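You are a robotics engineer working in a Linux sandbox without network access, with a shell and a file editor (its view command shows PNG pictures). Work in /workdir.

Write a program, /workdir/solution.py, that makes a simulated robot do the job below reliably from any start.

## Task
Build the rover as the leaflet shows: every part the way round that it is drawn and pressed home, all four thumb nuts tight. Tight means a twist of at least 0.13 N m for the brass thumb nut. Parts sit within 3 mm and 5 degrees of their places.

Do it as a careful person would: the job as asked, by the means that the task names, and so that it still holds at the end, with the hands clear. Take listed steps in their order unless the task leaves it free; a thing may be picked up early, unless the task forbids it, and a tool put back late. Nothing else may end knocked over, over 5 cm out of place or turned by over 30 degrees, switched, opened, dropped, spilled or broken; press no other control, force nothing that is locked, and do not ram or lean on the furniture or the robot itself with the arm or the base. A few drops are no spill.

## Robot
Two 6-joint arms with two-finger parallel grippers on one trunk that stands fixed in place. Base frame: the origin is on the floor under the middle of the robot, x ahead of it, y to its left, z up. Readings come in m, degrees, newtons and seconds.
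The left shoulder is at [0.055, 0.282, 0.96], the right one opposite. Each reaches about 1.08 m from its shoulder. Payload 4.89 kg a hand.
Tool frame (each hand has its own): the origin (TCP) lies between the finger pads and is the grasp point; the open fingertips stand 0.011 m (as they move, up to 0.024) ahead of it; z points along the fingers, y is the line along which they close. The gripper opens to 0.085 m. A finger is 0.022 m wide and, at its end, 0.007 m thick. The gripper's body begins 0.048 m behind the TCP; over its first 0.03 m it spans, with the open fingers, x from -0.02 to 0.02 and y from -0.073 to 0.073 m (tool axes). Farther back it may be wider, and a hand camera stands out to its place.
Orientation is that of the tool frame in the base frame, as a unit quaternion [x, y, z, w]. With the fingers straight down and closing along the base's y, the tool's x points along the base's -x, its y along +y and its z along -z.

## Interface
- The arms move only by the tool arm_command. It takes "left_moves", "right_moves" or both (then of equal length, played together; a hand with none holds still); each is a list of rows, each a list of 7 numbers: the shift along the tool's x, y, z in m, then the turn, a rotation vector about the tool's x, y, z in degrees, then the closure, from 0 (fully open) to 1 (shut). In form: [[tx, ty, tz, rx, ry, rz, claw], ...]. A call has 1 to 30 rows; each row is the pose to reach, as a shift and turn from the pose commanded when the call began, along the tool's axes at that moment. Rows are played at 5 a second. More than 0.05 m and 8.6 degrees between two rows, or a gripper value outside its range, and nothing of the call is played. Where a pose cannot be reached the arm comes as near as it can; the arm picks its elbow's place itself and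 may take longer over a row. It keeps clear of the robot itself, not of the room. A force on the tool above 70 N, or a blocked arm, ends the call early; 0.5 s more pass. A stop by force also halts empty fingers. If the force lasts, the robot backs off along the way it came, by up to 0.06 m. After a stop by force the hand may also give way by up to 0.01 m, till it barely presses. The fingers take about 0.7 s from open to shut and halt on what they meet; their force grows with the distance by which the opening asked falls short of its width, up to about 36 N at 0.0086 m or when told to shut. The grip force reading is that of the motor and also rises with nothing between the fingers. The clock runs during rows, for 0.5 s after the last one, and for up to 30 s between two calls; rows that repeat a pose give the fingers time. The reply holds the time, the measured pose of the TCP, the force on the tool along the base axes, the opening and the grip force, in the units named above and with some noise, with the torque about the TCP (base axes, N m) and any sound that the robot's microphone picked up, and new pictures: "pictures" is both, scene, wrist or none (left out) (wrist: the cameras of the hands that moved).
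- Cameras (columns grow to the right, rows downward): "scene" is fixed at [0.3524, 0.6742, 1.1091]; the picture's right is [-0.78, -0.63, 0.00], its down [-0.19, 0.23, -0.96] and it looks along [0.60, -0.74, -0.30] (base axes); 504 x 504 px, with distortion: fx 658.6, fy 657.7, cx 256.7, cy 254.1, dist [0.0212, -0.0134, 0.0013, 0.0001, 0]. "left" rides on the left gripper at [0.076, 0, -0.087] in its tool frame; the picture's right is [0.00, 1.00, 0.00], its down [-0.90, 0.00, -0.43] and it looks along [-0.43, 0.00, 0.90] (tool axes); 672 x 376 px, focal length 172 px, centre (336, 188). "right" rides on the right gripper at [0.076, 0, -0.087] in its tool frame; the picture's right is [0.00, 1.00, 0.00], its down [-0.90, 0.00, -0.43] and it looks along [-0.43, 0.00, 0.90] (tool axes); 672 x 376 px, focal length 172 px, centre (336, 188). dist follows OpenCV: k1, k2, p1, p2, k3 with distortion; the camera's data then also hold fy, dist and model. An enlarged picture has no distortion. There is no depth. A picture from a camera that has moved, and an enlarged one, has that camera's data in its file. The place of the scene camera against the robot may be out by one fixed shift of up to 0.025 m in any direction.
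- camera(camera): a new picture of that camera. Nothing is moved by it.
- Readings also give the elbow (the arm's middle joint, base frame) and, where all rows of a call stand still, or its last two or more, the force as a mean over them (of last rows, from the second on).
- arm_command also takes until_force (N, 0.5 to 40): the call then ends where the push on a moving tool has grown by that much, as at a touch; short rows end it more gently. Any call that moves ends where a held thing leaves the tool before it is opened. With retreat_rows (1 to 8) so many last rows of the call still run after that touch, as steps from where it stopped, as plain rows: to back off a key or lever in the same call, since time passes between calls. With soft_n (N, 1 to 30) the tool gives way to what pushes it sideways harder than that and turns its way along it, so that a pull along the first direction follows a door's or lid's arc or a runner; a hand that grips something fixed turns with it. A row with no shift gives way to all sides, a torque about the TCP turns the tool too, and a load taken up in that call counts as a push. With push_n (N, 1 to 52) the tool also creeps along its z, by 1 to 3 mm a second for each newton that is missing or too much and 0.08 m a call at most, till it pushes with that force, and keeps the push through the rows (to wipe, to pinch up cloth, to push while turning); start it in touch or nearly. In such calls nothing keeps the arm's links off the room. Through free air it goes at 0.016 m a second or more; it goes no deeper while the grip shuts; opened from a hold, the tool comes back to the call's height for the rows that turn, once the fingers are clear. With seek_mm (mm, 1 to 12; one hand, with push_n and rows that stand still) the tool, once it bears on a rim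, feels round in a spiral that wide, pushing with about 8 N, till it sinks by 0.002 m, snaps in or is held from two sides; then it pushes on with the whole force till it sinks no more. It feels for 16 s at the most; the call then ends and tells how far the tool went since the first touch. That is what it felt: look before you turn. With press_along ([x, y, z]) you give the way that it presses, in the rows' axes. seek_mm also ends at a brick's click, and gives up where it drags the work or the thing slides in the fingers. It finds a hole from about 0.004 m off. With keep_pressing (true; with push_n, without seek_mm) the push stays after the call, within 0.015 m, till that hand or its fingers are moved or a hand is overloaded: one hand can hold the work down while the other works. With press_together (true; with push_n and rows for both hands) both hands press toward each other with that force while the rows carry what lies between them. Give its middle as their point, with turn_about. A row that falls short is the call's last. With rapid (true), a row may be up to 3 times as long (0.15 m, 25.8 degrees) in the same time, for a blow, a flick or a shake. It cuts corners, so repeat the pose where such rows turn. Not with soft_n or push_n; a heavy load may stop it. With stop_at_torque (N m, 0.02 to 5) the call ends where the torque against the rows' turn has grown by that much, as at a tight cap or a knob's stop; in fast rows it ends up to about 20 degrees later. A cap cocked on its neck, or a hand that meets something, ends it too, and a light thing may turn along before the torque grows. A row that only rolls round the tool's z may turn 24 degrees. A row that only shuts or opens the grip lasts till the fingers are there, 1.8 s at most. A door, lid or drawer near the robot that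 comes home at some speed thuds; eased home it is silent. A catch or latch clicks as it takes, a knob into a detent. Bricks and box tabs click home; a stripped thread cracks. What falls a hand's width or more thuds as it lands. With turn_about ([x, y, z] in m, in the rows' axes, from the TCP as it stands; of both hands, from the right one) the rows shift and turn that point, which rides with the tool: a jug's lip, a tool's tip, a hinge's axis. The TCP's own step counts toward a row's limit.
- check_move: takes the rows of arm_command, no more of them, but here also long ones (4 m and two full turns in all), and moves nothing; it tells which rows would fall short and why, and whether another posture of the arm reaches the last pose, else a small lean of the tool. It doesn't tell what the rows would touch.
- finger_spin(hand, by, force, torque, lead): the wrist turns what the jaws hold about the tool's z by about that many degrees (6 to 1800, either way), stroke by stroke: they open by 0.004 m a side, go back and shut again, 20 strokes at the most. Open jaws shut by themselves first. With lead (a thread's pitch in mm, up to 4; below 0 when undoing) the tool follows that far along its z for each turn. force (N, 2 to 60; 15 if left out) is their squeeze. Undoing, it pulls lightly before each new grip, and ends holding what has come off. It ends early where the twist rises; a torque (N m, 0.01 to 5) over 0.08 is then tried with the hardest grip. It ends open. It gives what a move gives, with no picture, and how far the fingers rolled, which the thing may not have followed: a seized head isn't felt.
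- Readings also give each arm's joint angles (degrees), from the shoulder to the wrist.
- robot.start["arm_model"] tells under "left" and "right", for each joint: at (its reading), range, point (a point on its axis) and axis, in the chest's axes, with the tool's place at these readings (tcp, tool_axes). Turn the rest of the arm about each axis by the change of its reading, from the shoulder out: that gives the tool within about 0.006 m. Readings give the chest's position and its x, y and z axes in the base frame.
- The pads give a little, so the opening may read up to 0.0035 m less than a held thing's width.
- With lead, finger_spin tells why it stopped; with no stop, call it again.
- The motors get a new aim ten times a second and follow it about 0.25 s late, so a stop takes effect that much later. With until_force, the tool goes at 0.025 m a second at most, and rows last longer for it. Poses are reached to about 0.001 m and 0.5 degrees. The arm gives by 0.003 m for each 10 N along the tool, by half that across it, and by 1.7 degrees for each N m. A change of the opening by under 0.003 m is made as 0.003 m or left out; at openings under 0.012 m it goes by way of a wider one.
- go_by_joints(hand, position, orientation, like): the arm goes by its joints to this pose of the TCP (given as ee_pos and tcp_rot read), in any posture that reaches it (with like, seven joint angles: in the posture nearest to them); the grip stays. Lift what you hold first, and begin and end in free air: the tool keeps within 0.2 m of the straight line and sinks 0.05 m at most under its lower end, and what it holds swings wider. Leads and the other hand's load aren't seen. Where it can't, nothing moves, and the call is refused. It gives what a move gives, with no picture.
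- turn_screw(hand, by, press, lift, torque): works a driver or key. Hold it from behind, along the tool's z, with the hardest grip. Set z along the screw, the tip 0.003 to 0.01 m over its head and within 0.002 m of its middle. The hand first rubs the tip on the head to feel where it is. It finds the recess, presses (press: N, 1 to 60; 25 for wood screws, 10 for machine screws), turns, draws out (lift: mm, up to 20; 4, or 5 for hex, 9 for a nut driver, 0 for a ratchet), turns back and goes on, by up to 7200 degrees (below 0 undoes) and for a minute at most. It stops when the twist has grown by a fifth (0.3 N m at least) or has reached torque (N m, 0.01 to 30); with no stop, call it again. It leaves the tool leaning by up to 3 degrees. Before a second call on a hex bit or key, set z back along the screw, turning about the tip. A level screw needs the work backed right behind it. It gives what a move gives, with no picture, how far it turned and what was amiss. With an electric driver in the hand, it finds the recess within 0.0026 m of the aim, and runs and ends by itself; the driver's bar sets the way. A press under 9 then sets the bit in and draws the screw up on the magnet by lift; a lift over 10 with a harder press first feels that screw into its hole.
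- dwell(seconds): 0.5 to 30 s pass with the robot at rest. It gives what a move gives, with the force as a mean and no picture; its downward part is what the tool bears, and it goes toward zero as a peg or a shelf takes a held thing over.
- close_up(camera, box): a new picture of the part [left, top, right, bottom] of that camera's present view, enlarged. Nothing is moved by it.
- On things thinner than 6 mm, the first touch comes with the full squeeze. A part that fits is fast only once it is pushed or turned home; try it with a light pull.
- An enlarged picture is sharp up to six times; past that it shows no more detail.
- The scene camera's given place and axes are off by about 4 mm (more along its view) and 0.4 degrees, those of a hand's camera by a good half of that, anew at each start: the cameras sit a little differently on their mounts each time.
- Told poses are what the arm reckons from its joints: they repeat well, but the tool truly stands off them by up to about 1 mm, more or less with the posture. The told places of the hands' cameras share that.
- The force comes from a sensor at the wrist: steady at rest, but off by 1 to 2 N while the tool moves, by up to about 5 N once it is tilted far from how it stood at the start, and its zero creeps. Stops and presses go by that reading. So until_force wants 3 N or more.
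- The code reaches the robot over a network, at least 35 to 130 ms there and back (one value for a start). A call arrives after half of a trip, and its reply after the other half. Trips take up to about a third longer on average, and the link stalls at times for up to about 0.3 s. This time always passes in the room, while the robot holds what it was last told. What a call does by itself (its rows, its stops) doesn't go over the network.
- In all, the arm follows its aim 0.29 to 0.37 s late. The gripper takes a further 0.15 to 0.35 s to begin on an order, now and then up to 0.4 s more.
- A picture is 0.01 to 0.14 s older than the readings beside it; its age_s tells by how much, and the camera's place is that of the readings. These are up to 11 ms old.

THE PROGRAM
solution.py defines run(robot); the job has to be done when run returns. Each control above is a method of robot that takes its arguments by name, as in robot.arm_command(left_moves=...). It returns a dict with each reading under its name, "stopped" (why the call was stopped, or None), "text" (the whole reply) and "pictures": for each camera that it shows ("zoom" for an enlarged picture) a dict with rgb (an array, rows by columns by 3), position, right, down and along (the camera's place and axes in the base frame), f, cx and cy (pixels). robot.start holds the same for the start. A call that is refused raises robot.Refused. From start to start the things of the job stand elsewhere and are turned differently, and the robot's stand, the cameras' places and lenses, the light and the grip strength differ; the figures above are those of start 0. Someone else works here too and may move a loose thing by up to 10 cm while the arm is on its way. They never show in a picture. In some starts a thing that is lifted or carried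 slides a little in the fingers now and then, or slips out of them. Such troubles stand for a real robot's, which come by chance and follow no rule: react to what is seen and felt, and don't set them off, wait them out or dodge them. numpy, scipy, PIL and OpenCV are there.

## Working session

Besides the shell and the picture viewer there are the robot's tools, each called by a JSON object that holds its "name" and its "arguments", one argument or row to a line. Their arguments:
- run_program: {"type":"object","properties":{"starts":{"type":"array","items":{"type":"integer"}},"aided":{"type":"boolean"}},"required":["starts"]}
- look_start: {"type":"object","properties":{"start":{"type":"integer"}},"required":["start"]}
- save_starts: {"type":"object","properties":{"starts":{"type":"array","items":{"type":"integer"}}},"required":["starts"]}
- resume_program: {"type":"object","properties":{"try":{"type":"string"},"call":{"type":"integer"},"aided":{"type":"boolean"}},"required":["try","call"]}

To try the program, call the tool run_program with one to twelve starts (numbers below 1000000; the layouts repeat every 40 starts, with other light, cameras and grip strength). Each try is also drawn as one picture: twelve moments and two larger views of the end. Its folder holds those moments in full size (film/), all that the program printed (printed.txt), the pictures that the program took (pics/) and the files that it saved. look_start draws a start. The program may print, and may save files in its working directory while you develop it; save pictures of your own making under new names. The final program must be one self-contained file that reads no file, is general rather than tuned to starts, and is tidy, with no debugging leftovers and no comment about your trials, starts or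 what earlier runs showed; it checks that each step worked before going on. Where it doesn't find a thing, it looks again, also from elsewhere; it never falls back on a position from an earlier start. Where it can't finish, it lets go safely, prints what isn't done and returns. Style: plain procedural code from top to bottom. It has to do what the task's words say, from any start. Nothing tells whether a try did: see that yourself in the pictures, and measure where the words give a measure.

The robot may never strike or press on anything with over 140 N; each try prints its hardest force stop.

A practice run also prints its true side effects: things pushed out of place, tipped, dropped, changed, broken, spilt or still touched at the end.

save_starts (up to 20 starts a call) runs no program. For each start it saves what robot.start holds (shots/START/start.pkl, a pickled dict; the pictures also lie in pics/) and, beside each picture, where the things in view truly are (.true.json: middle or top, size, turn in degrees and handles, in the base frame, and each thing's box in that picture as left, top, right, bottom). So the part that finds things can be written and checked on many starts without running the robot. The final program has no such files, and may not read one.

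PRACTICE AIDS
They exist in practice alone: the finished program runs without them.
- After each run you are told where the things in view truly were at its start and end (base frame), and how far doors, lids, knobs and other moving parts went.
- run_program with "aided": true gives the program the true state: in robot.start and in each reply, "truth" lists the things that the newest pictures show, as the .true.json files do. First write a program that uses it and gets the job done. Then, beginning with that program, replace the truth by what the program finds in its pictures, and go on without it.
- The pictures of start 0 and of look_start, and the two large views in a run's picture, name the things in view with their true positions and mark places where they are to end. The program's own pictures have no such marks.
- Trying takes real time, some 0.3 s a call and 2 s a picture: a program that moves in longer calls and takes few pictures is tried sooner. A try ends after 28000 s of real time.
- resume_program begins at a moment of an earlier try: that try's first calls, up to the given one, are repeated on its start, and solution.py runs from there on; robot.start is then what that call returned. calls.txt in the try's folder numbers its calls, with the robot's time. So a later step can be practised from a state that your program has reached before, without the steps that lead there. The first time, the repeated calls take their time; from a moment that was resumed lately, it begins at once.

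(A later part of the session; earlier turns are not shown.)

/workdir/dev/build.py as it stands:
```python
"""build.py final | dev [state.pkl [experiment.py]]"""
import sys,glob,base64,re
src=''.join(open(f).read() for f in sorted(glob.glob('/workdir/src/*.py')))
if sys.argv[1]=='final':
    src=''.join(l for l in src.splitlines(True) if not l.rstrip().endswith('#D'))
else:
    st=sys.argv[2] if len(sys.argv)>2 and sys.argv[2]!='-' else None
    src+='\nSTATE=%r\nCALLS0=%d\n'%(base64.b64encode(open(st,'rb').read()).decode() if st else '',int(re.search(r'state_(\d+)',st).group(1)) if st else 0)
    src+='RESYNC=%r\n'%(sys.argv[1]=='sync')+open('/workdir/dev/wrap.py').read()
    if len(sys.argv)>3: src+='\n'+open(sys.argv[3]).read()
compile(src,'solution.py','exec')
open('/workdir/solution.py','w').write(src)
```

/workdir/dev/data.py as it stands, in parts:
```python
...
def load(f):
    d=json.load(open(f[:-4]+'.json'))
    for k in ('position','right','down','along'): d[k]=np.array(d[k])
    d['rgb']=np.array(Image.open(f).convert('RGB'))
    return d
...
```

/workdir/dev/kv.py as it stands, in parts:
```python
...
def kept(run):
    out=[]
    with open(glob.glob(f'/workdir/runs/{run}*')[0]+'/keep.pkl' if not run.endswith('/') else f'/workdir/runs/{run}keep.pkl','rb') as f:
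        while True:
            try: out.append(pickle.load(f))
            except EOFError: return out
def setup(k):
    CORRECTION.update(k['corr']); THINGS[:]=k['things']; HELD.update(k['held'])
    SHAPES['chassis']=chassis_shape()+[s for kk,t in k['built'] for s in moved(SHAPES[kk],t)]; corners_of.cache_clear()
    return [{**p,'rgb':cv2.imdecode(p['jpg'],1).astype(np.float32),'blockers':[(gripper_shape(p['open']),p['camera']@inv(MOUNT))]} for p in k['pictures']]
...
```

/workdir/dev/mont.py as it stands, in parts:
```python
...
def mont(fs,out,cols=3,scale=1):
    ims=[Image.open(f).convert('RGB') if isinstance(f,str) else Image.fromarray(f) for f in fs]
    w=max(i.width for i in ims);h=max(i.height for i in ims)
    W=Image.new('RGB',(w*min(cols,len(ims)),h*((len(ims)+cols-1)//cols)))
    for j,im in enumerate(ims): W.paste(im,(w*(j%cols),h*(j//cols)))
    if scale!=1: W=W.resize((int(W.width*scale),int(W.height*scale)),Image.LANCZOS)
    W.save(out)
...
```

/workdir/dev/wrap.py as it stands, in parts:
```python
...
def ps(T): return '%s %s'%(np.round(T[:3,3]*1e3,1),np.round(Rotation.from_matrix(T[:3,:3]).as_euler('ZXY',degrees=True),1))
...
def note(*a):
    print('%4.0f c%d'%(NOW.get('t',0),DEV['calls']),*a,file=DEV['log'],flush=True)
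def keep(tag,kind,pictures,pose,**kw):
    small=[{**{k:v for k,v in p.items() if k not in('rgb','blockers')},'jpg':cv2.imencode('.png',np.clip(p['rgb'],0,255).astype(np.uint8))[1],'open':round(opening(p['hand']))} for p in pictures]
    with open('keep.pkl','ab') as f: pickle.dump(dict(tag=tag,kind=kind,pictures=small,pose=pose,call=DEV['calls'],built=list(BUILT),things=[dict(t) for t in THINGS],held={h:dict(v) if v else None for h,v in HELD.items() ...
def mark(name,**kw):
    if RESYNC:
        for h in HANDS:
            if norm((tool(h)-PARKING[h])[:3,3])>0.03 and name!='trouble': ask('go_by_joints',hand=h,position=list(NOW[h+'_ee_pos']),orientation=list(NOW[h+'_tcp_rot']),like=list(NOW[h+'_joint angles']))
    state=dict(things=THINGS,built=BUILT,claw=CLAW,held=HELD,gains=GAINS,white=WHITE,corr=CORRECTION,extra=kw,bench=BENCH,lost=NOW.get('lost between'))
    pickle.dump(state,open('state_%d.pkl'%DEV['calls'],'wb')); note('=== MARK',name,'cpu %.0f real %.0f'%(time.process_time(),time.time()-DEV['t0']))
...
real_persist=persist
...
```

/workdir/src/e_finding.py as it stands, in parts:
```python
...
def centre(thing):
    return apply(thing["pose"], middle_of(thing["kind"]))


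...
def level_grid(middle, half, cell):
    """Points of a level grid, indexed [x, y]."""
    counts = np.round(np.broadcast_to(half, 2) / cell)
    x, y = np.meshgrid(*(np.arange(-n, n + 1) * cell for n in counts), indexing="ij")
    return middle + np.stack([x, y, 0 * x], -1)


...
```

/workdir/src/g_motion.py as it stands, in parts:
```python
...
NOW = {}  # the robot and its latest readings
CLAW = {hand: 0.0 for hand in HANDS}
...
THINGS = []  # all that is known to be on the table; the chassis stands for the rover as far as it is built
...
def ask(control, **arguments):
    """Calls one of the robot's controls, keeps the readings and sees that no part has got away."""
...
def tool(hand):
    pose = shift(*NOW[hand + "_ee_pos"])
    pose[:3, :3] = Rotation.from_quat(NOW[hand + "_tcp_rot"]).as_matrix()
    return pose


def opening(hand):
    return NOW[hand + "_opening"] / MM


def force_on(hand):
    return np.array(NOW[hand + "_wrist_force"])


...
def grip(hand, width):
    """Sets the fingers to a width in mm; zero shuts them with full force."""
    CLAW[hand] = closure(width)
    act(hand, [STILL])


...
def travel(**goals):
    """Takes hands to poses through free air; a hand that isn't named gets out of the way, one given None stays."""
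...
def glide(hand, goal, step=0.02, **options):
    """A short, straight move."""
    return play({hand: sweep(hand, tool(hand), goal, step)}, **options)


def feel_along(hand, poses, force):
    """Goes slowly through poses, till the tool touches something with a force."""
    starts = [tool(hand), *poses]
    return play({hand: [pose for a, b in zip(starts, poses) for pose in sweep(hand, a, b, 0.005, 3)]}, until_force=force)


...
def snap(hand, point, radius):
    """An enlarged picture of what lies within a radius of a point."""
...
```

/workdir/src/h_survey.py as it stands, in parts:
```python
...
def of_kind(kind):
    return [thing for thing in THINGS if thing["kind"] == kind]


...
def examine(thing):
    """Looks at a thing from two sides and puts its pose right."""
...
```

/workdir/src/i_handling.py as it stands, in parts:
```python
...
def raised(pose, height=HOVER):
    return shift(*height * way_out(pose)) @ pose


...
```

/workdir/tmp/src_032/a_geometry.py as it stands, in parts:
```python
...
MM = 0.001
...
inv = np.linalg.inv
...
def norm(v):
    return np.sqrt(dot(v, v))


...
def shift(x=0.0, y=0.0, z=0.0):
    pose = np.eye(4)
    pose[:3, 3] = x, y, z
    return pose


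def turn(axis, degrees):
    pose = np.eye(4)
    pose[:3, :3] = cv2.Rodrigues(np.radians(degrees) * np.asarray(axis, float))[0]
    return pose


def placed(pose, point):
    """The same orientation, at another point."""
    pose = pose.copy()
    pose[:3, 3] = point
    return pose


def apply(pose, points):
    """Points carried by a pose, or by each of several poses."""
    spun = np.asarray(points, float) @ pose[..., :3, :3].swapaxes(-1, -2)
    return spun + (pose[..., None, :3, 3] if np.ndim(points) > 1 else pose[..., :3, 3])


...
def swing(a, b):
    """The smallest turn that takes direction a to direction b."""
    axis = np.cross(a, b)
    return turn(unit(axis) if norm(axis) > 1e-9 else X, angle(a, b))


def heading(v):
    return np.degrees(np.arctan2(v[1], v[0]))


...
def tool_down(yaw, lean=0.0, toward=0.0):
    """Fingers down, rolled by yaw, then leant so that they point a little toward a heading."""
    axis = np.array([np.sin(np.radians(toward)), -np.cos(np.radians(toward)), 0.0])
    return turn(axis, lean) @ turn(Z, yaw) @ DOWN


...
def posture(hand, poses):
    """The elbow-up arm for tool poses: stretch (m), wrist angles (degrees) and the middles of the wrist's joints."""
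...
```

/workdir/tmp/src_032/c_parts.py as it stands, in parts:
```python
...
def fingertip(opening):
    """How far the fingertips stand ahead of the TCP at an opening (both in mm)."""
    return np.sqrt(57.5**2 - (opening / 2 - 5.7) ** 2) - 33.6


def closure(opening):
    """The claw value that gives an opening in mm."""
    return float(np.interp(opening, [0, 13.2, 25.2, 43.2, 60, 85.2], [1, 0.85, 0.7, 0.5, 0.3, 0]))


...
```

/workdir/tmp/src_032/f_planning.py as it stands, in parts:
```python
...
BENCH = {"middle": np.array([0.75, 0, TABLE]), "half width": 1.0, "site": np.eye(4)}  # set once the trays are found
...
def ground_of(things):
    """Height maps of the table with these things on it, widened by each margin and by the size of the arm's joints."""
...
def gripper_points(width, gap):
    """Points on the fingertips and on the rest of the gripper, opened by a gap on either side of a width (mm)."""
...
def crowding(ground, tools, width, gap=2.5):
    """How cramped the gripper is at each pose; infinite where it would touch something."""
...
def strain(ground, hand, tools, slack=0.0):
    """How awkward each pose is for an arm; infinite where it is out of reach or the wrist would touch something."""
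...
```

{"name": "run_program", "arguments": {
  "starts": [57,17,65,25]
}}

```text
start 57: the program ran to its end; ended at 74 s after 48 calls; force stops 0; side effects: none; picture: runs/034_start57/film.png
truly, at the start (base frame, m): rover chassis middle [0.751, 0.003, 0.767], turned 85.0 degrees; orange nine volt battery middle [0.653, 0.33, 0.753], turned -78.0 degrees; white spacer middle [0.609, 0.191, 0.759], turned 100.0 degrees; white spacer middle [0.598, 0.255, 0.761], turned -23.0 degrees; white spacer middle [0.606, 0.291, 0.759], turned 179.0 degrees; white spacer middle [0.825, 0.159, 0.759], turned -60.0 degrees; teal deck middle [0.809, 0.272, 0.764], turned 172.0 degrees; red-ended gear motor middle [0.657, 0.162, 0.756], turned -90.0 degrees; rover wheel middle [0.657, 0.218, 0.773], turned -97.0 degrees; blue-ended gear motor middle [0.644, -0.189, 0.756], turned -80.0 degrees; rover wheel middle [0.657, -0.258, 0.773], turned -89.0 degrees; red bumper middle [0.652, -0.122, 0.747], turned 156.0 degrees; brass thumb nut middle [0.823, -0.159, 0.745], turned 117.0 degrees; brass thumb nut middle [0.807, -0.211, 0.75], turned 67.0 degrees; brass thumb nut middle [0.77, -0.313, 0.75], turned 51.0 degrees; brass thumb nut middle [0.846, -0.369, 0.75], turned 128.0 degrees
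truly, at the end (base frame, m): rover chassis middle [0.751, 0.003, 0.767], turned 85.0 degrees; orange nine volt battery middle [0.653, 0.33, 0.753], turned -78.0 degrees; white spacer middle [0.609, 0.191, 0.759], turned 100.0 degrees; white spacer middle [0.598, 0.255, 0.761], turned -23.0 degrees; white spacer middle [0.606, 0.291, 0.759], turned 179.0 degrees; white spacer middle [0.825, 0.159, 0.759], turned -60.0 degrees; teal deck middle [0.809, 0.272, 0.764], turned 172.0 degrees; red-ended gear motor middle [0.657, 0.162, 0.756], turned -90.0 degrees; rover wheel middle [0.657, 0.218, 0.773], turned -97.0 degrees; blue-ended gear motor middle [0.644, -0.189, 0.756], turned -80.0 degrees; rover wheel middle [0.657, -0.258, 0.773], turned -89.0 degrees; red bumper middle [0.652, -0.122, 0.747], turned 156.0 degrees; brass thumb nut middle [0.823, -0.159, 0.745], turned 117.0 degrees; brass thumb nut middle [0.807, -0.211, 0.75], turned 67.0 degrees; brass thumb nut middle [0.77, -0.313, 0.75], turned 51.0 degrees; brass thumb nut middle [0.846, -0.369, 0.75], turned 128.0 degrees
^^^^^^^^
  File "solution.py", line 1830, in hold_down
    helper, pose = steadying(spots, point, hands)
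                   ~~~~~~~~~^^^^^^^^^^^^^^^^^^^^^
  File "solution.py", line 1824, in steadying
    raise Trouble("the work cannot be held down")
<run_path>.Trouble: the work cannot be held down

start 17: the program ran to its end; ended at 88 s after 61 calls; force stops 0; side effects: none; picture: runs/034_start17/film.png
truly, at the start (base frame, m): rover chassis middle [0.751, 0.003, 0.767], turned 85.0 degrees; orange nine volt battery middle [0.653, 0.33, 0.753], turned -79.0 degrees; white spacer middle [0.609, 0.191, 0.759], turned 100.0 degrees; white spacer middle [0.595, 0.255, 0.761], turned -23.0 degrees; white spacer middle [0.606, 0.291, 0.759], turned 179.0 degrees; white spacer middle [0.825, 0.159, 0.759], turned -60.0 degrees; teal deck middle [0.809, 0.272, 0.764], turned 172.0 degrees; red-ended gear motor middle [0.657, 0.162, 0.756], turned -90.0 degrees; rover wheel middle [0.657, 0.218, 0.773], turned -97.0 degrees; blue-ended gear motor middle [0.644, -0.19, 0.756], turned -80.0 degrees; rover wheel middle [0.657, -0.258, 0.773], turned -89.0 degrees; red bumper middle [0.652, -0.123, 0.747], turned 156.0 degrees; brass thumb nut middle [0.823, -0.159, 0.745], turned 117.0 degrees; brass thumb nut middle [0.807, -0.211, 0.75], turned 67.0 degrees; brass thumb nut middle [0.77, -0.313, 0.75], turned 51.0 degrees; brass thumb nut middle [0.846, -0.369, 0.75], turned 128.0 degrees
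truly, at the end (base frame, m): rover chassis middle [0.751, 0.003, 0.767], turned 85.0 degrees; orange nine volt battery middle [0.653, 0.33, 0.753], turned -79.0 degrees; white spacer middle [0.609, 0.191, 0.759], turned 100.0 degrees; white spacer middle [0.598, 0.255, 0.761], turned -23.0 degrees; white spacer middle [0.606, 0.291, 0.759], turned 179.0 degrees; white spacer middle [0.825, 0.159, 0.759], turned -60.0 degrees; teal deck middle [0.809, 0.272, 0.764], turned 172.0 degrees; red-ended gear motor middle [0.657, 0.162, 0.756], turned -90.0 degrees; rover wheel middle [0.657, 0.218, 0.773], turned -97.0 degrees; blue-ended gear motor middle [0.644, -0.19, 0.756], turned -80.0 degrees; rover wheel middle [0.657, -0.258, 0.773], turned -89.0 degrees; red bumper middle [0.652, -0.123, 0.747], turned 156.0 degrees; brass thumb nut middle [0.823, -0.159, 0.745], turned 117.0 degrees; brass thumb nut middle [0.807, -0.211, 0.75], turned 67.0 degrees; brass thumb nut middle [0.77, -0.313, 0.75], turned 51.0 degrees; brass thumb nut middle [0.846, -0.369, 0.75], turned 128.0 degrees
^^^^^^^^
  File "solution.py", line 1830, in hold_down
    helper, pose = steadying(spots, point, hands)
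                   ~~~~~~~~~^^^^^^^^^^^^^^^^^^^^^
  File "solution.py", line 1824, in steadying
    raise Trouble("the work cannot be held down")
<run_path>.Trouble: the work cannot be held down

start 65: the program ran to its end; ended at 75 s after 52 calls; force stops 0; side effects: none; picture: runs/034_start65/film.png
truly, at the start (base frame, m): rover chassis middle [0.79, 0.1, 0.767], turned -87.0 degrees; orange nine volt battery middle [0.788, 0.422, 0.753], turned -117.0 degrees; white spacer middle [0.706, 0.357, 0.759], turned 112.0 degrees; white spacer middle [0.721, 0.202, 0.746], turned 78.0 degrees; white spacer middle [0.983, 0.435, 0.754], turned 159.0 degrees; white spacer middle [0.766, 0.233, 0.761], turned 158.0 degrees; teal deck middle [0.907, 0.348, 0.764], turned 0.0 degrees; red-ended gear motor middle [0.757, 0.262, 0.756], turned -90.0 degrees; rover wheel middle [0.757, 0.318, 0.773], turned -93.0 degrees; blue-ended gear motor middle [0.76, -0.042, 0.751], turned -119.0 degrees; rover wheel middle [0.757, -0.158, 0.773], turned -88.0 degrees; red bumper middle [0.84, -0.135, 0.756], turned -90.0 degrees; brass thumb nut middle [0.916, -0.051, 0.745], turned -65.0 degrees; brass thumb nut middle [0.872, -0.051, 0.745], turned -5.0 degrees; brass thumb nut middle [0.722, -0.253, 0.75], turned -88.0 degrees; brass thumb nut middle [1.069, -0.169, 0.745], turned 25.0 degrees
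truly, at the end (base frame, m): rover chassis middle [0.79, 0.1, 0.767], turned -87.0 degrees; orange nine volt battery middle [0.788, 0.422, 0.753], turned -117.0 degrees; white spacer middle [0.706, 0.357, 0.759], turned 112.0 degrees; white spacer middle [0.721, 0.202, 0.746], turned 78.0 degrees; white spacer middle [0.983, 0.435, 0.754], turned 159.0 degrees; white spacer middle [0.766, 0.233, 0.761], turned 158.0 degrees; teal deck middle [0.907, 0.348, 0.764], turned 0.0 degrees; red-ended gear motor middle [0.757, 0.262, 0.756], turned -90.0 degrees; rover wheel middle [0.757, 0.318, 0.773], turned -93.0 degrees; blue-ended gear motor middle [0.76, -0.042, 0.751], turned -119.0 degrees; rover wheel middle [0.757, -0.158, 0.773], turned -88.0 degrees; red bumper middle [0.84, -0.135, 0.756], turned -90.0 degrees; brass thumb nut middle [0.916, -0.051, 0.745], turned -65.0 degrees; brass thumb nut middle [0.872, -0.051, 0.745], turned -5.0 degrees; brass thumb nut middle [0.722, -0.253, 0.75], turned -88.0 degrees; brass thumb nut middle [1.069, -0.169, 0.745], turned 25.0 degrees
^^^^^^^^
  File "solution.py", line 1830, in hold_down
    helper, pose = steadying(spots, point, hands)
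                   ~~~~~~~~~^^^^^^^^^^^^^^^^^^^^^
  File "solution.py", line 1824, in steadying
    raise Trouble("the work cannot be held down")
<run_path>.Trouble: the work cannot be held down

start 25: the program ran to its end; ended at 83 s after 56 calls; force stops 0; side effects: none; picture: runs/034_start25/film.png
truly, at the start (base frame, m): rover chassis middle [0.79, 0.1, 0.767], turned -87.0 degrees; orange nine volt battery middle [0.788, 0.422, 0.753], turned -117.0 degrees; white spacer middle [0.706, 0.357, 0.759], turned 112.0 degrees; white spacer middle [0.721, 0.202, 0.746], turned 78.0 degrees; white spacer middle [0.983, 0.435, 0.754], turned 159.0 degrees; white spacer middle [0.766, 0.233, 0.761], turned 158.0 degrees; teal deck middle [0.907, 0.348, 0.764], turned 0.0 degrees; red-ended gear motor middle [0.757, 0.262, 0.756], turned -90.0 degrees; rover wheel middle [0.757, 0.318, 0.773], turned -93.0 degrees; blue-ended gear motor middle [0.76, -0.042, 0.751], turned -119.0 degrees; rover wheel middle [0.757, -0.158, 0.773], turned -88.0 degrees; red bumper middle [0.84, -0.135, 0.756], turned -90.0 degrees; brass thumb nut middle [0.916, -0.051, 0.745], turned -65.0 degrees; brass thumb nut middle [0.872, -0.051, 0.745], turned -5.0 degrees; brass thumb nut middle [0.722, -0.253, 0.75], turned -88.0 degrees; brass thumb nut middle [1.069, -0.169, 0.745], turned 25.0 degrees
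truly, at the end (base frame, m): rover chassis middle [0.79, 0.1, 0.767], turned -87.0 degrees; orange nine volt battery middle [0.788, 0.422, 0.753], turned -117.0 degrees; white spacer middle [0.706, 0.357, 0.759], turned 112.0 degrees; white spacer middle [0.721, 0.202, 0.746], turned 78.0 degrees; white spacer middle [0.983, 0.435, 0.754], turned 159.0 degrees; white spacer middle [0.766, 0.233, 0.761], turned 158.0 degrees; teal deck middle [0.907, 0.348, 0.764], turned 0.0 degrees; red-ended gear motor middle [0.757, 0.262, 0.756], turned -90.0 degrees; rover wheel middle [0.757, 0.318, 0.773], turned -93.0 degrees; blue-ended gear motor middle [0.76, -0.042, 0.751], turned -119.0 degrees; rover wheel middle [0.757, -0.158, 0.773], turned -88.0 degrees; red bumper middle [0.84, -0.135, 0.756], turned -90.0 degrees; brass thumb nut middle [0.916, -0.051, 0.745], turned -65.0 degrees; brass thumb nut middle [0.872, -0.051, 0.745], turned -5.0 degrees; brass thumb nut middle [0.722, -0.253, 0.75], turned -88.0 degrees; brass thumb nut middle [1.069, -0.169, 0.745], turned 25.0 degrees
^^^^^^^^
  File "solution.py", line 1830, in hold_down
    helper, pose = steadying(spots, point, hands)
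                   ~~~~~~~~~^^^^^^^^^^^^^^^^^^^^^
  File "solution.py", line 1824, in steadying
    raise Trouble("the work cannot be held down")
<run_path>.Trouble: the work cannot be held down
```

```bash
cd /workdir/dev; ls ../runs/034_start57 ../runs/034_start65; cat ../runs/034_start57/log.txt | head -12 | cut -c1-200; cat > t28.py <<'E'
from kv import *
for run in ('034_start57','034_start65'):
    k=[k for k in kept(run+'/') if k['tag']=='examine'][-1]; setup(k)
    BENCH.update({'middle':np.mean([t['pose'][:3,3] for t in THINGS if 'tray' in t['kind']],0),'half width':.6})
    tray=of_kind('white tray')[0]; point=k['pose'][:3,3]
    print(BENCH['middle'],point)
    spots=apply(tray['pose'],level_grid([0,0,0.005],(0.09,0.12),0.03).reshape(-1,3))
    ground=ground_of(THINGS)
    leans = [tool_down(yaw, lean, toward) for yaw in range(0, 360, 30) for lean in (20, 32, 44) for toward in range(0, 360, 30)]
    for spot in spots[np.argsort(norm(spots-point))[:24]]:
        tools = np.array([placed(lean, spot) @ shift(0, 0, -fingertip(0) * MM) for lean in leans])
        points = (apply(tools, np.vstack(gripper_points(0, 0))[::3]) - point) / MM
        room = (norm(points[..., :2]) - np.interp(points[..., 2], [2, 17, 62, 72], [28, 50, 68, 102])).min(1)
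        c=crowding(ground, shift(0, 0, 0.012) @ tools, 0, 0)<np.inf; s=strain(ground,'right',tools)<np.inf
        print(np.round((spot-point)*1e3),(room>15).sum(),c.sum(),s.sum(),((room>15)&c&s).sum())
E
python t28.py
```

```text
../runs/034_start57:
calls.txt
film
film.png
keep.pkl
log.txt
pics
printed.txt
solution.py

../runs/034_start65:
calls.txt
film
film.png
keep.pkl
log.txt
pics
printed.txt
solution.py
  14 c10 calibrated left [ 0.2 -0.  -4.7] [-0.  -0.3 -0. ] [751.2   2.9 740. ] [-94.5   0.    0. ] [0.64 0.6  0.53]
  27 c17 calibrated right [ 3.4 -4.3  1.4] [ 0.  -0.1  0.2] [750.8   2.1 740. ] [-94.7  -0.    0. ] [0.49 0.51 0.53]
  37 c44 rover in stock [751.3   1.2 740. ] [-94.5   0.   -0. ] [0.58 0.58]
  37 c44 stock tan 47 lea 38 whi 27 cha 46 dec 52 whe 69 whe 47 red 61 blu 50 bat 54 boa 38 bum 53 sen 46 lam 44 nut 50 nut 49 nut 42 nut 38 spa 47 spa 47 spa 44 spa 40 | doubtful
  37 c44 spacer [606.2 289.8 761. ] [21.3 -0.1  0.6] False
  37 c44 spacer [599.2 253.8 763. ] [ 5.  -0.2  7.1] True
  37 c44 spacer [609.3 189.3 760.3] [ 7.6 -0.5  0.5] False
  37 c44 spacer [824.5 158.2 760.1] [ 9.5 -0.8 -0.4] False
  73 c48 examine spacer [599.2 253.8 763. ] [ 5.  -0.2  7.1] -> [598.6 255.  761.1] [-2.6 -0.8  6.7] [0.49 0.44 0.49]
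  73 c48 mode 0 [ -16.3 -137.    21.1] [87.2 -0.8  6.7]
  73 c48 plan left [  0.    0.  -21.9] [90.  0.  0.]
  73 c48 steadying right room -96 tilt 20 [inf]
[ 0.73 -0.02  0.74] [0.6  0.26 0.76]
[ 16.  13. -16.] 0 51 112 0
[ 16. -17. -16.] 0 39 122 0
[ 16.  43. -16.] 0 0 91 0
[ 46.  13. -16.] 0 196 100 0
[ 46. -17. -16.] 0 0 132 0
[ 16. -47. -16.] 0 38 176 0
[ 46.  43. -16.] 0 183 101 0
[ 46. -47. -16.] 0 0 154 0
[ 16.  73. -16.] 0 189 81 0
[ 76.  13. -16.] 2 238 121 0
[ 76. -17. -16.] 2 0 132 0
[ 17. -77. -16.] 2 0 199 0
[ 46.  73. -16.] 5 0 80 0
[ 76.  43. -16.] 7 322 89 0
[ 76. -47. -16.] 9 0 154 0
[ 47. -77. -16.] 14 0 200 0
[ 76.  73. -16.] 36 0 69 0
[106.  13. -16.] 41 329 121 0
[106. -17. -16.] 45 255 143 4
[  17. -107.  -16.] 46 84 233 13
[ 77. -77. -16.] 48 0 198 0
[106.  43. -16.] 57 391 77 0
[106. -47. -16.] 65 251 165 17
[  47. -107.  -16.] 64 0 254 0
[0.84 0.08 0.74] [0.77 0.23 0.76]
[  9.  17. -15.] 0 0 99 0
[-21.  17. -15.] 0 0 110 0
[ 39.  17. -15.] 0 309 88 0
[  9.  47. -15.] 0 0 66 0
[-21.  47. -15.] 0 0 88 0
[-51.  17. -15.] 0 73 143 0
[ 39.  47. -15.] 0 296 55 0
[-51.  47. -15.] 0 150 99 0
[ 69.  17. -15.] 0 387 55 0
[  9.  77. -15.] 1 0 55 0
[-21.  77. -15.] 3 0 77 0
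[ 69.  47. -15.] 3 337 22 0
[ 39.  77. -15.] 4 247 22 0
[-51.  77. -15.] 16 213 78 0
[ 99.  17. -15.] 28 294 22 0
[ 69.  77. -15.] 36 321 11 0
[  9. 107. -15.] 43 0 22 0
[-21. 107. -15.] 47 0 34 0
[ 99.  47. -15.] 50 0 0 0
[ 39. 107. -15.] 59 255 11 0
[-51. 107. -15.] 71 12 45 0
[ 99.  77. -15.] 91 0 0 0
[ 69. 107. -15.] 96 355 0 0
[129.  17. -15.] 100 296 0 0
```

```bash
cd /workdir; cat > dev/x3.py <<'E'
def experiment():
    global TRIES
    TRIES=2
    real_persist(get_bearings)
    tray=of_kind('white tray')[0]
    def rim(t): return abs(apply(inv(tray["pose"]), centre(t))[:2]) - [0.1083, 0.1383]
    thing=min(of_kind('spacer'),key=lambda t:abs(rim(t).max()))
    examine(thing); mark('rim',thing=thing)
    mode=int(NOW['robot'].start['pictures']['scene']['rgb'].sum())%2
    axis=int(np.argmax(rim(thing))); out=tray['pose'][:3,axis]*np.sign(apply(inv(tray["pose"]), centre(thing))[axis]); along=np.cross(Z,out)
    note('mode',mode,ps(inv(tray['pose'])@thing['pose']),out)
    hand='left'; pose=thing['pose'] if thing['pose'][2,2]>0 else thing['pose']@turn(X,180)
    up=pose[:3,2]
    cands=[placed(swing(Z,up)@tool_down(heading(along)+a),apply(pose,[0,0,(fingertip(13)+14-16)*MM])) for a in (0,180)]
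    goal=min(cands,key=lambda g:abs(posture(hand,g)['roll']))
    CLAW[hand]=closure(24)
    travel(**{hand:raised(goal)})
    pics=[snap(hand,centre(thing),0.04)]
    def look(tag,t=1):
        ask('dwell',seconds=t); note(tag,ps(tool(hand)),force_on(hand),NOW[hand+'_torque'],opening(hand)); pics.append(snap(hand,centre(thing),0.05))
    feel_along(hand,[raised(goal,0.022),goal],6); ask('dwell',seconds=1)
    grip(hand,0); look('gripped')
    foot_=apply(pose,[0,0,-0.012])
    if mode==0:
        glide(hand,shift(0,0,0.008)@tool(hand),0.002); look('up8'); look('wait',4); look('wait',8)
        glide(hand,shift(0,0,0.008)@tool(hand),0.002); look('up16'); look('wait',4)
    else:
        g0=tool(hand)
        for a,h in ((15,2),(30,4),(-15,5),(-30,6),(0,8),(0,16)):
            glide(hand,shift(0,0,h*MM)@shift(*foot_)@turn(along,a)@shift(*-foot_)@g0,0.01,until_force=15); look('tilt %d %d'%(a,h))
    keep('x','spacer',pics,thing['pose'])
    note('end',opening(hand))
E
python dev/build.py dev - dev/x3.py; cd dev; cat > t29.py <<'E'
from kv import *
for run in ('034_start57','034_start65'):
    k=[k for k in kept(run+'/') if k['tag']=='examine'][-1]; setup(k)
    BENCH.update({'middle':np.mean([t['pose'][:3,3] for t in THINGS if 'tray' in t['kind']],0),'half width':.6})
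    tray=of_kind('white tray')[0]; thing={'kind':'spacer','pose':k['pose']}
    def rim(t): return abs(apply(inv(tray["pose"]), centre(t))[:2]) - [0.1083, 0.1383]
    axis=int(np.argmax(rim(thing))); out=tray['pose'][:3,axis]*np.sign(apply(inv(tray["pose"]), centre(thing))[axis]); along=np.cross(Z,out)
    hand='left'; pose=thing['pose'] if thing['pose'][2,2]>0 else thing['pose']@turn(X,180)
    up=pose[:3,2]
    cands=[placed(swing(Z,up)@tool_down(heading(along)+a),apply(pose,[0,0,(fingertip(13)+14-16)*MM])) for a in (0,180)]
    goal=min(cands,key=lambda g:abs(posture(hand,g)['roll']))
    ground=ground_of([t for t in THINGS if norm(centre(t)-centre(thing))>.008]); foot_=apply(pose,[0,0,-0.012])
    G=np.array([shift(0,0,h*MM)@shift(*foot_)@turn(along,a)@shift(*-foot_)@goal for a,h in ((0,0),(15,2),(30,4),(-15,5),(-30,6),(0,8),(0,16))])
    print(out,goal[:3,1],crowding(ground,G,13,0),crowding(ground,G[:1],13,5.5),strain(ground,hand,G))
E
python t29.py
```

```text
[-1. -0. -0.] [ 0.99  0.   -0.12] [1.59 0.92 0.92 1.85  inf 1.25 0.92] [1.85] [0.15 0.15 0.15 0.15 0.15 0.15 0.15]
[-0. -1. -0.] [ 0.    0.99 -0.12] [ inf 1.16 0.92  inf  inf 1.27 0.92] [inf] [0. 0. 0. 0. 0. 0. 0.]
```

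```bash
cd /workdir; sed -i 's/(-15,5),(-30,6),(0,8)/(45,6),(-15,7),(0,8)/' dev/x3.py; python dev/build.py dev - dev/x3.py; python - <<'E'
import pickle,glob
for f in sorted(glob.glob('/workdir/shots/17/start.pkl')): print(int(pickle.load(open(f,'rb'))['pictures']['scene']['rgb'].sum())%2)
E
```

```text
0
```

{"name": "run_program", "arguments": {
  "starts": [17,57,97]
}}

```text
start 17: the program ran to its end; ended at 116 s after 85 calls; force stops 0; side effects: rv spacer2 is still touched; picture: runs/035_start17/film.png
truly, at the start (base frame, m): rover chassis middle [0.751, 0.003, 0.767], turned 85.0 degrees; orange nine volt battery middle [0.653, 0.33, 0.753], turned -79.0 degrees; white spacer middle [0.609, 0.191, 0.759], turned 100.0 degrees; white spacer middle [0.595, 0.255, 0.761], turned -23.0 degrees; white spacer middle [0.606, 0.291, 0.759], turned 179.0 degrees; white spacer middle [0.825, 0.159, 0.759], turned -60.0 degrees; teal deck middle [0.809, 0.272, 0.764], turned 172.0 degrees; red-ended gear motor middle [0.657, 0.162, 0.756], turned -90.0 degrees; rover wheel middle [0.657, 0.218, 0.773], turned -97.0 degrees; blue-ended gear motor middle [0.644, -0.19, 0.756], turned -80.0 degrees; rover wheel middle [0.657, -0.258, 0.773], turned -89.0 degrees; red bumper middle [0.652, -0.123, 0.747], turned 156.0 degrees; brass thumb nut middle [0.823, -0.159, 0.745], turned 117.0 degrees; brass thumb nut middle [0.807, -0.211, 0.75], turned 67.0 degrees; brass thumb nut middle [0.77, -0.313, 0.75], turned 51.0 degrees; brass thumb nut middle [0.846, -0.369, 0.75], turned 128.0 degrees
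truly, at the end (base frame, m): rover chassis middle [0.751, 0.003, 0.767], turned 85.0 degrees; orange nine volt battery middle [0.653, 0.33, 0.753], turned -79.0 degrees; white spacer middle [0.609, 0.191, 0.759], turned 100.0 degrees; white spacer middle [0.596, 0.254, 0.761], turned -23.0 degrees; white spacer middle [0.605, 0.291, 0.775], turned 179.0 degrees; white spacer middle [0.825, 0.159, 0.759], turned -60.0 degrees; teal deck middle [0.809, 0.272, 0.764], turned 172.0 degrees; red-ended gear motor middle [0.657, 0.162, 0.756], turned -90.0 degrees; rover wheel middle [0.657, 0.218, 0.773], turned -93.0 degrees; blue-ended gear motor middle [0.644, -0.19, 0.756], turned -80.0 degrees; rover wheel middle [0.657, -0.258, 0.773], turned -89.0 degrees; red bumper middle [0.652, -0.123, 0.747], turned 156.0 degrees; brass thumb nut middle [0.823, -0.159, 0.745], turned 117.0 degrees; brass thumb nut middle [0.807, -0.211, 0.75], turned 67.0 degrees; brass thumb nut middle [0.77, -0.313, 0.75], turned 51.0 degrees; brass thumb nut middle [0.846, -0.369, 0.75], turned 128.0 degrees

start 57: the program ran to its end; ended at 112 s after 67 calls; force stops 0; side effects: rv spacer2 on the floor; picture: runs/035_start57/film.png
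truly, at the start (base frame, m): rover chassis middle [0.751, 0.003, 0.767], turned 85.0 degrees; orange nine volt battery middle [0.653, 0.33, 0.753], turned -78.0 degrees; white spacer middle [0.609, 0.191, 0.759], turned 100.0 degrees; white spacer middle [0.598, 0.255, 0.761], turned -23.0 degrees; white spacer middle [0.606, 0.291, 0.759], turned 179.0 degrees; white spacer middle [0.825, 0.159, 0.759], turned -60.0 degrees; teal deck middle [0.809, 0.272, 0.764], turned 172.0 degrees; red-ended gear motor middle [0.657, 0.162, 0.756], turned -90.0 degrees; rover wheel middle [0.657, 0.218, 0.773], turned -97.0 degrees; blue-ended gear motor middle [0.644, -0.189, 0.756], turned -80.0 degrees; rover wheel middle [0.657, -0.258, 0.773], turned -89.0 degrees; red bumper middle [0.652, -0.122, 0.747], turned 156.0 degrees; brass thumb nut middle [0.823, -0.159, 0.745], turned 117.0 degrees; brass thumb nut middle [0.807, -0.211, 0.75], turned 67.0 degrees; brass thumb nut middle [0.77, -0.313, 0.75], turned 51.0 degrees; brass thumb nut middle [0.846, -0.369, 0.75], turned 128.0 degrees
truly, at the end (base frame, m): rover chassis middle [0.751, 0.003, 0.767], turned 85.0 degrees; orange nine volt battery middle [0.623, 0.333, 0.753], turned -85.0 degrees; white spacer middle [0.576, 0.195, 0.746], turned 31.0 degrees; white spacer middle [0.598, 0.256, 0.759], turned -18.0 degrees; white spacer middle [0.148, 0.191, 0.006], turned -153.0 degrees; white spacer middle [0.632, 0.139, 0.751], turned 94.0 degrees; teal deck middle [0.679, 0.268, 0.759], turned 161.0 degrees; red-ended gear motor middle [0.646, 0.171, 0.756], turned -84.0 degrees; rover wheel middle [0.572, 0.302, 0.756], turned -48.0 degrees; blue-ended gear motor middle [0.644, -0.189, 0.756], turned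 -80.0 degrees; rover wheel middle [0.657, -0.258, 0.773], turned -89.0 degrees; red bumper middle [0.652, -0.122, 0.747], turned 156.0 degrees; brass thumb nut middle [0.823, -0.159, 0.745], turned 117.0 degrees; brass thumb nut middle [0.807, -0.211, 0.75], turned 67.0 degrees; brass thumb nut middle [0.77, -0.313, 0.75], turned 51.0 degrees; brass thumb nut middle [0.846, -0.369, 0.75], turned 128.0 degrees

start 97: the program ran to its end; ended at 121 s after 75 calls; force stops 1, the hardest at 70 N; side effects: none; picture: runs/035_start97/film.png
truly, at the start (base frame, m): rover chassis middle [0.751, 0.003, 0.767], turned 85.0 degrees; orange nine volt battery middle [0.653, 0.33, 0.753], turned -79.0 degrees; white spacer middle [0.609, 0.191, 0.759], turned 100.0 degrees; white spacer middle [0.598, 0.255, 0.761], turned -23.0 degrees; white spacer middle [0.606, 0.291, 0.759], turned 179.0 degrees; white spacer middle [0.825, 0.159, 0.759], turned -60.0 degrees; teal deck middle [0.809, 0.272, 0.764], turned 172.0 degrees; red-ended gear motor middle [0.657, 0.162, 0.756], turned -90.0 degrees; rover wheel middle [0.657, 0.218, 0.773], turned -97.0 degrees; blue-ended gear motor middle [0.644, -0.19, 0.756], turned -80.0 degrees; rover wheel middle [0.657, -0.258, 0.773], turned -89.0 degrees; red bumper middle [0.652, -0.123, 0.747], turned 156.0 degrees; brass thumb nut middle [0.823, -0.159, 0.745], turned 117.0 degrees; brass thumb nut middle [0.807, -0.211, 0.75], turned 67.0 degrees; brass thumb nut middle [0.77, -0.313, 0.75], turned 51.0 degrees; brass thumb nut middle [0.846, -0.369, 0.75], turned 128.0 degrees
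truly, at the end (base frame, m): rover chassis middle [0.751, 0.003, 0.767], turned 85.0 degrees; orange nine volt battery middle [0.61, 0.342, 0.753], turned -80.0 degrees; white spacer middle [0.631, 0.169, 0.751], turned -76.0 degrees; white spacer middle [0.598, 0.261, 0.759], turned -12.0 degrees; white spacer middle [0.605, 0.311, 0.751], turned 101.0 degrees; white spacer middle [0.624, 0.193, 0.751], turned 4.0 degrees; teal deck middle [0.674, 0.288, 0.759], turned 165.0 degrees; red-ended gear motor middle [0.653, 0.156, 0.756], turned -80.0 degrees; rover wheel middle [0.609, 0.177, 0.76], turned 85.0 degrees; blue-ended gear motor middle [0.644, -0.19, 0.756], turned -80.0 degrees; rover wheel middle [0.657, -0.258, 0.773], turned -89.0 degrees; red bumper middle [0.652, -0.123, 0.747], turned 156.0 degrees; brass thumb nut middle [0.823, -0.159, 0.745], turned 117.0 degrees; brass thumb nut middle [0.807, -0.211, 0.75], turned 67.0 degrees; brass thumb nut middle [0.77, -0.313, 0.75], turned 51.0 degrees; brass thumb nut middle [0.846, -0.369, 0.75], turned 128.0 degrees
```

```bash
cd /workdir; for r in 17 57 97; do echo == $r; tail -n +5 runs/035_start$r/log.txt | grep -v "dwell\|spacer \[" | sed 's/  */ /g' | cut -c1-170; done; cd dev; cat > t30.py <<'E'
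from kv import *
ims=[]
for run in ('035_start57','035_start97'):
    for k in kept(run+'/'):
        if k['tag']=='x': ims+=[np.clip(p['rgb'],0,255).astype(np.uint8) for p in setup(k)]
mont(ims,'/workdir/tmp/a.png',4,0.55)
E
python t30.py
```

```text
== 17
 87 c60 === MARK rim cpu 51 real 243
 87 c60 mode 1 [ -51.3 -129.5 18.3] [86. 0. -0.] [-1. 0. 0.]
 94 c63 > {'left_moves': 8, 'until_force': 6} F[-0.4, 0.0, 0.6] T[-0.01, -0.04, -0.01] o24.4 
 98 c66 gripped [605.2 291.2 781. ] [ 89.7 -0.1 179.9] [-0.3 -0.3 0.6] [0.05, -0.03, 0.01] 12.5
 100 c68 > {'left_moves': 2, 'until_force': 15} F[0.6, 0.2, 0.2] T[-0.05, 0.08, -0.02] o12.5 
 101 c69 tilt 15 2 [595.9 291.1 780.8] [ 89.9 -15.1 -179.9] [0.5 0.2 0.1] [-0.04, 0.06, -0.01] 12.5
 102 c71 > {'left_moves': 2, 'until_force': 15} F[1.1, 1.1, 0.8] T[-0.16, 0.16, -0.1] o12.5 
 104 c72 tilt 30 4 [588. 291. 780.6] [ 89.7 -30.1 179.7] [1.2 0.9 0.8] [-0.14, 0.17, -0.08] 12.5
 105 c74 > {'left_moves': 2, 'until_force': 15} F[1.2, 0.8, 1.7] T[-0.09, 0.23, -0.12] o12.5 
 106 c75 tilt 45 6 [580.9 291.9 777.4] [ 89.8 -45.1 179.9] [1.3 0.9 1.7] [-0.1, 0.22, -0.13] 12.5
 109 c77 > {'left_moves': 8, 'until_force': 15} F[-1.2, 0.0, -0.6] T[0.03, -0.1, -0.01] o12.5 
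 110 c78 tilt -15 7 [613.2 291. 786.9] [ 89.9 15. 179.9] [-1. -0.1 -0.5] [0.04, -0.07, -0.01] 12.5
 112 c80 > {'left_moves': 2, 'until_force': 15} F[-0.5, 0.0, -0.6] T[0.01, -0.08, -0.01] o12.5 
 113 c81 tilt 0 8 [606.2 291.1 789.2] [ 89.4 -0. -179.8] [-0.5 -0.1 -0.3] [0.02, -0.07, -0.01] 12.5
 114 c83 > {'left_moves': 1, 'until_force': 15} F[-0.2, 0.3, -0.3] T[-0.04, -0.02, -0.01] o12.5 
 116 c84 tilt 0 16 [604.7 291.2 796.4] [ 89.8 -0.3 179.7] [-0.1 0.1 -0.4] [-0.01, 0.0, -0.01] 12.5
 116 c85 end 12.5
 116 c85 END cpu 52 real 349
== 57
 72 c48 === MARK rim cpu 47 real 199
 72 c48 mode 0 [ -16.8 -136.4 20.1] [84.5 -0.8 6.9] [-1. -0.01 -0. ]
 81 c51 > {'left_moves': 8, 'until_force': 6} F[0.0, -0.4, -0.1] T[0.06, 0.0, 0.01] o24.0 
 85 c54 gripped [600.8 255.7 783. ] [-89.4 -6.2 180. ] [-5.6 -0.7 1. ] [0.07, -0.78, 0.01] 15.6
 89 c57 up8 [600.5 255.3 790.9] [-89.3 -5.7 179.9] [-2. -0.3 5.7] [0.07, 0.24, -0.04] 14.5
 94 c59 wait [601.2 255.8 790.8] [-89.4 -7.5 180. ] [-4.9 0.4 2.2] [0.63, 0.39, -0.13] 14.5
 102 c61 wait [601.1 255.6 790.1] [ -89.3 -6.6 -180. ] [-7. 0.6 12.2] [-0.1, 2.14, -0.08] 13.899999999999999
 105 c63 > {'left_moves': 5} F[0.1, -0.3, -0.3] T[0.02, 0.02, 0.01] o0.0 stopped in row 5: the held thing left the tool
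 107 c64 up16 [602.5 255.4 798.4] [ -89.4 -7. -180. ] [ 0.7 -0.2 -0.3] [0.03, 0.13, 0.01] 0.0
 112 c66 wait [602.5 255.4 798.4] [-89.4 -7.1 180. ] [ 0.5 -0.2 -0.6] [0.04, 0.11, 0.01] 0.0
 112 c67 end 0.0
 112 c67 END cpu 48 real 351
== 97
 83 c56 === MARK rim cpu 52 real 235
 83 c56 mode 0 [ -15.1 -136.7 20.7] [87.5 -0.4 6.7] [-1. 0. -0.]
 91 c59 > {'left_moves': 8, 'until_force': 6} F[0.3, -0.3, 0.0] T[0.04, 0.04, 0.01] o24.0 
 96 c62 gripped [599.3 255.6 783.1] [-90. -6.7 179.9] [-4.9 -0.5 0.9] [0.07, -0.56, 0.0] 16.0
 99 c65 up8 [602. 254.8 791.3] [ -90. -5.6 -179.9] [ 1.9 -1.3 -1.1] [0.2, -0.43, -0.02] 14.0
 104 c67 wait [601.1 255.3 791.1] [-90. -7. 180.] [-4.7 -0.1 18.5] [-0.14, 2.85, -0.16] 14.0
 112 c69 wait [602.1 255.1 790.5] [ -90.2 -5.3 -179.9] [-2.8 -1. 8. ] [0.15, 0.1, -0.04] 14.0
 114 c71 > {'left_moves': 5} F[0.2, -0.6, -0.2] T[0.08, 0.03, 0.0] o0.0 stopped in row 5: the held thing left the tool
 115 c72 up16 [601.1 255.7 797.4] [ -90.2 -6.4 -179.9] [-6.2 -1.6 12.1] [0.08, 0.42, 0.07] 0.0
 120 c74 wait [600.7 255.7 798.6] [ -90.2 -6.4 -179.9] [-0.1 -0.6 -0.3] [0.06, -0.02, 0.0] 0.0
 120 c75 end 0.0
 120 c75 END cpu 53 real 620
```

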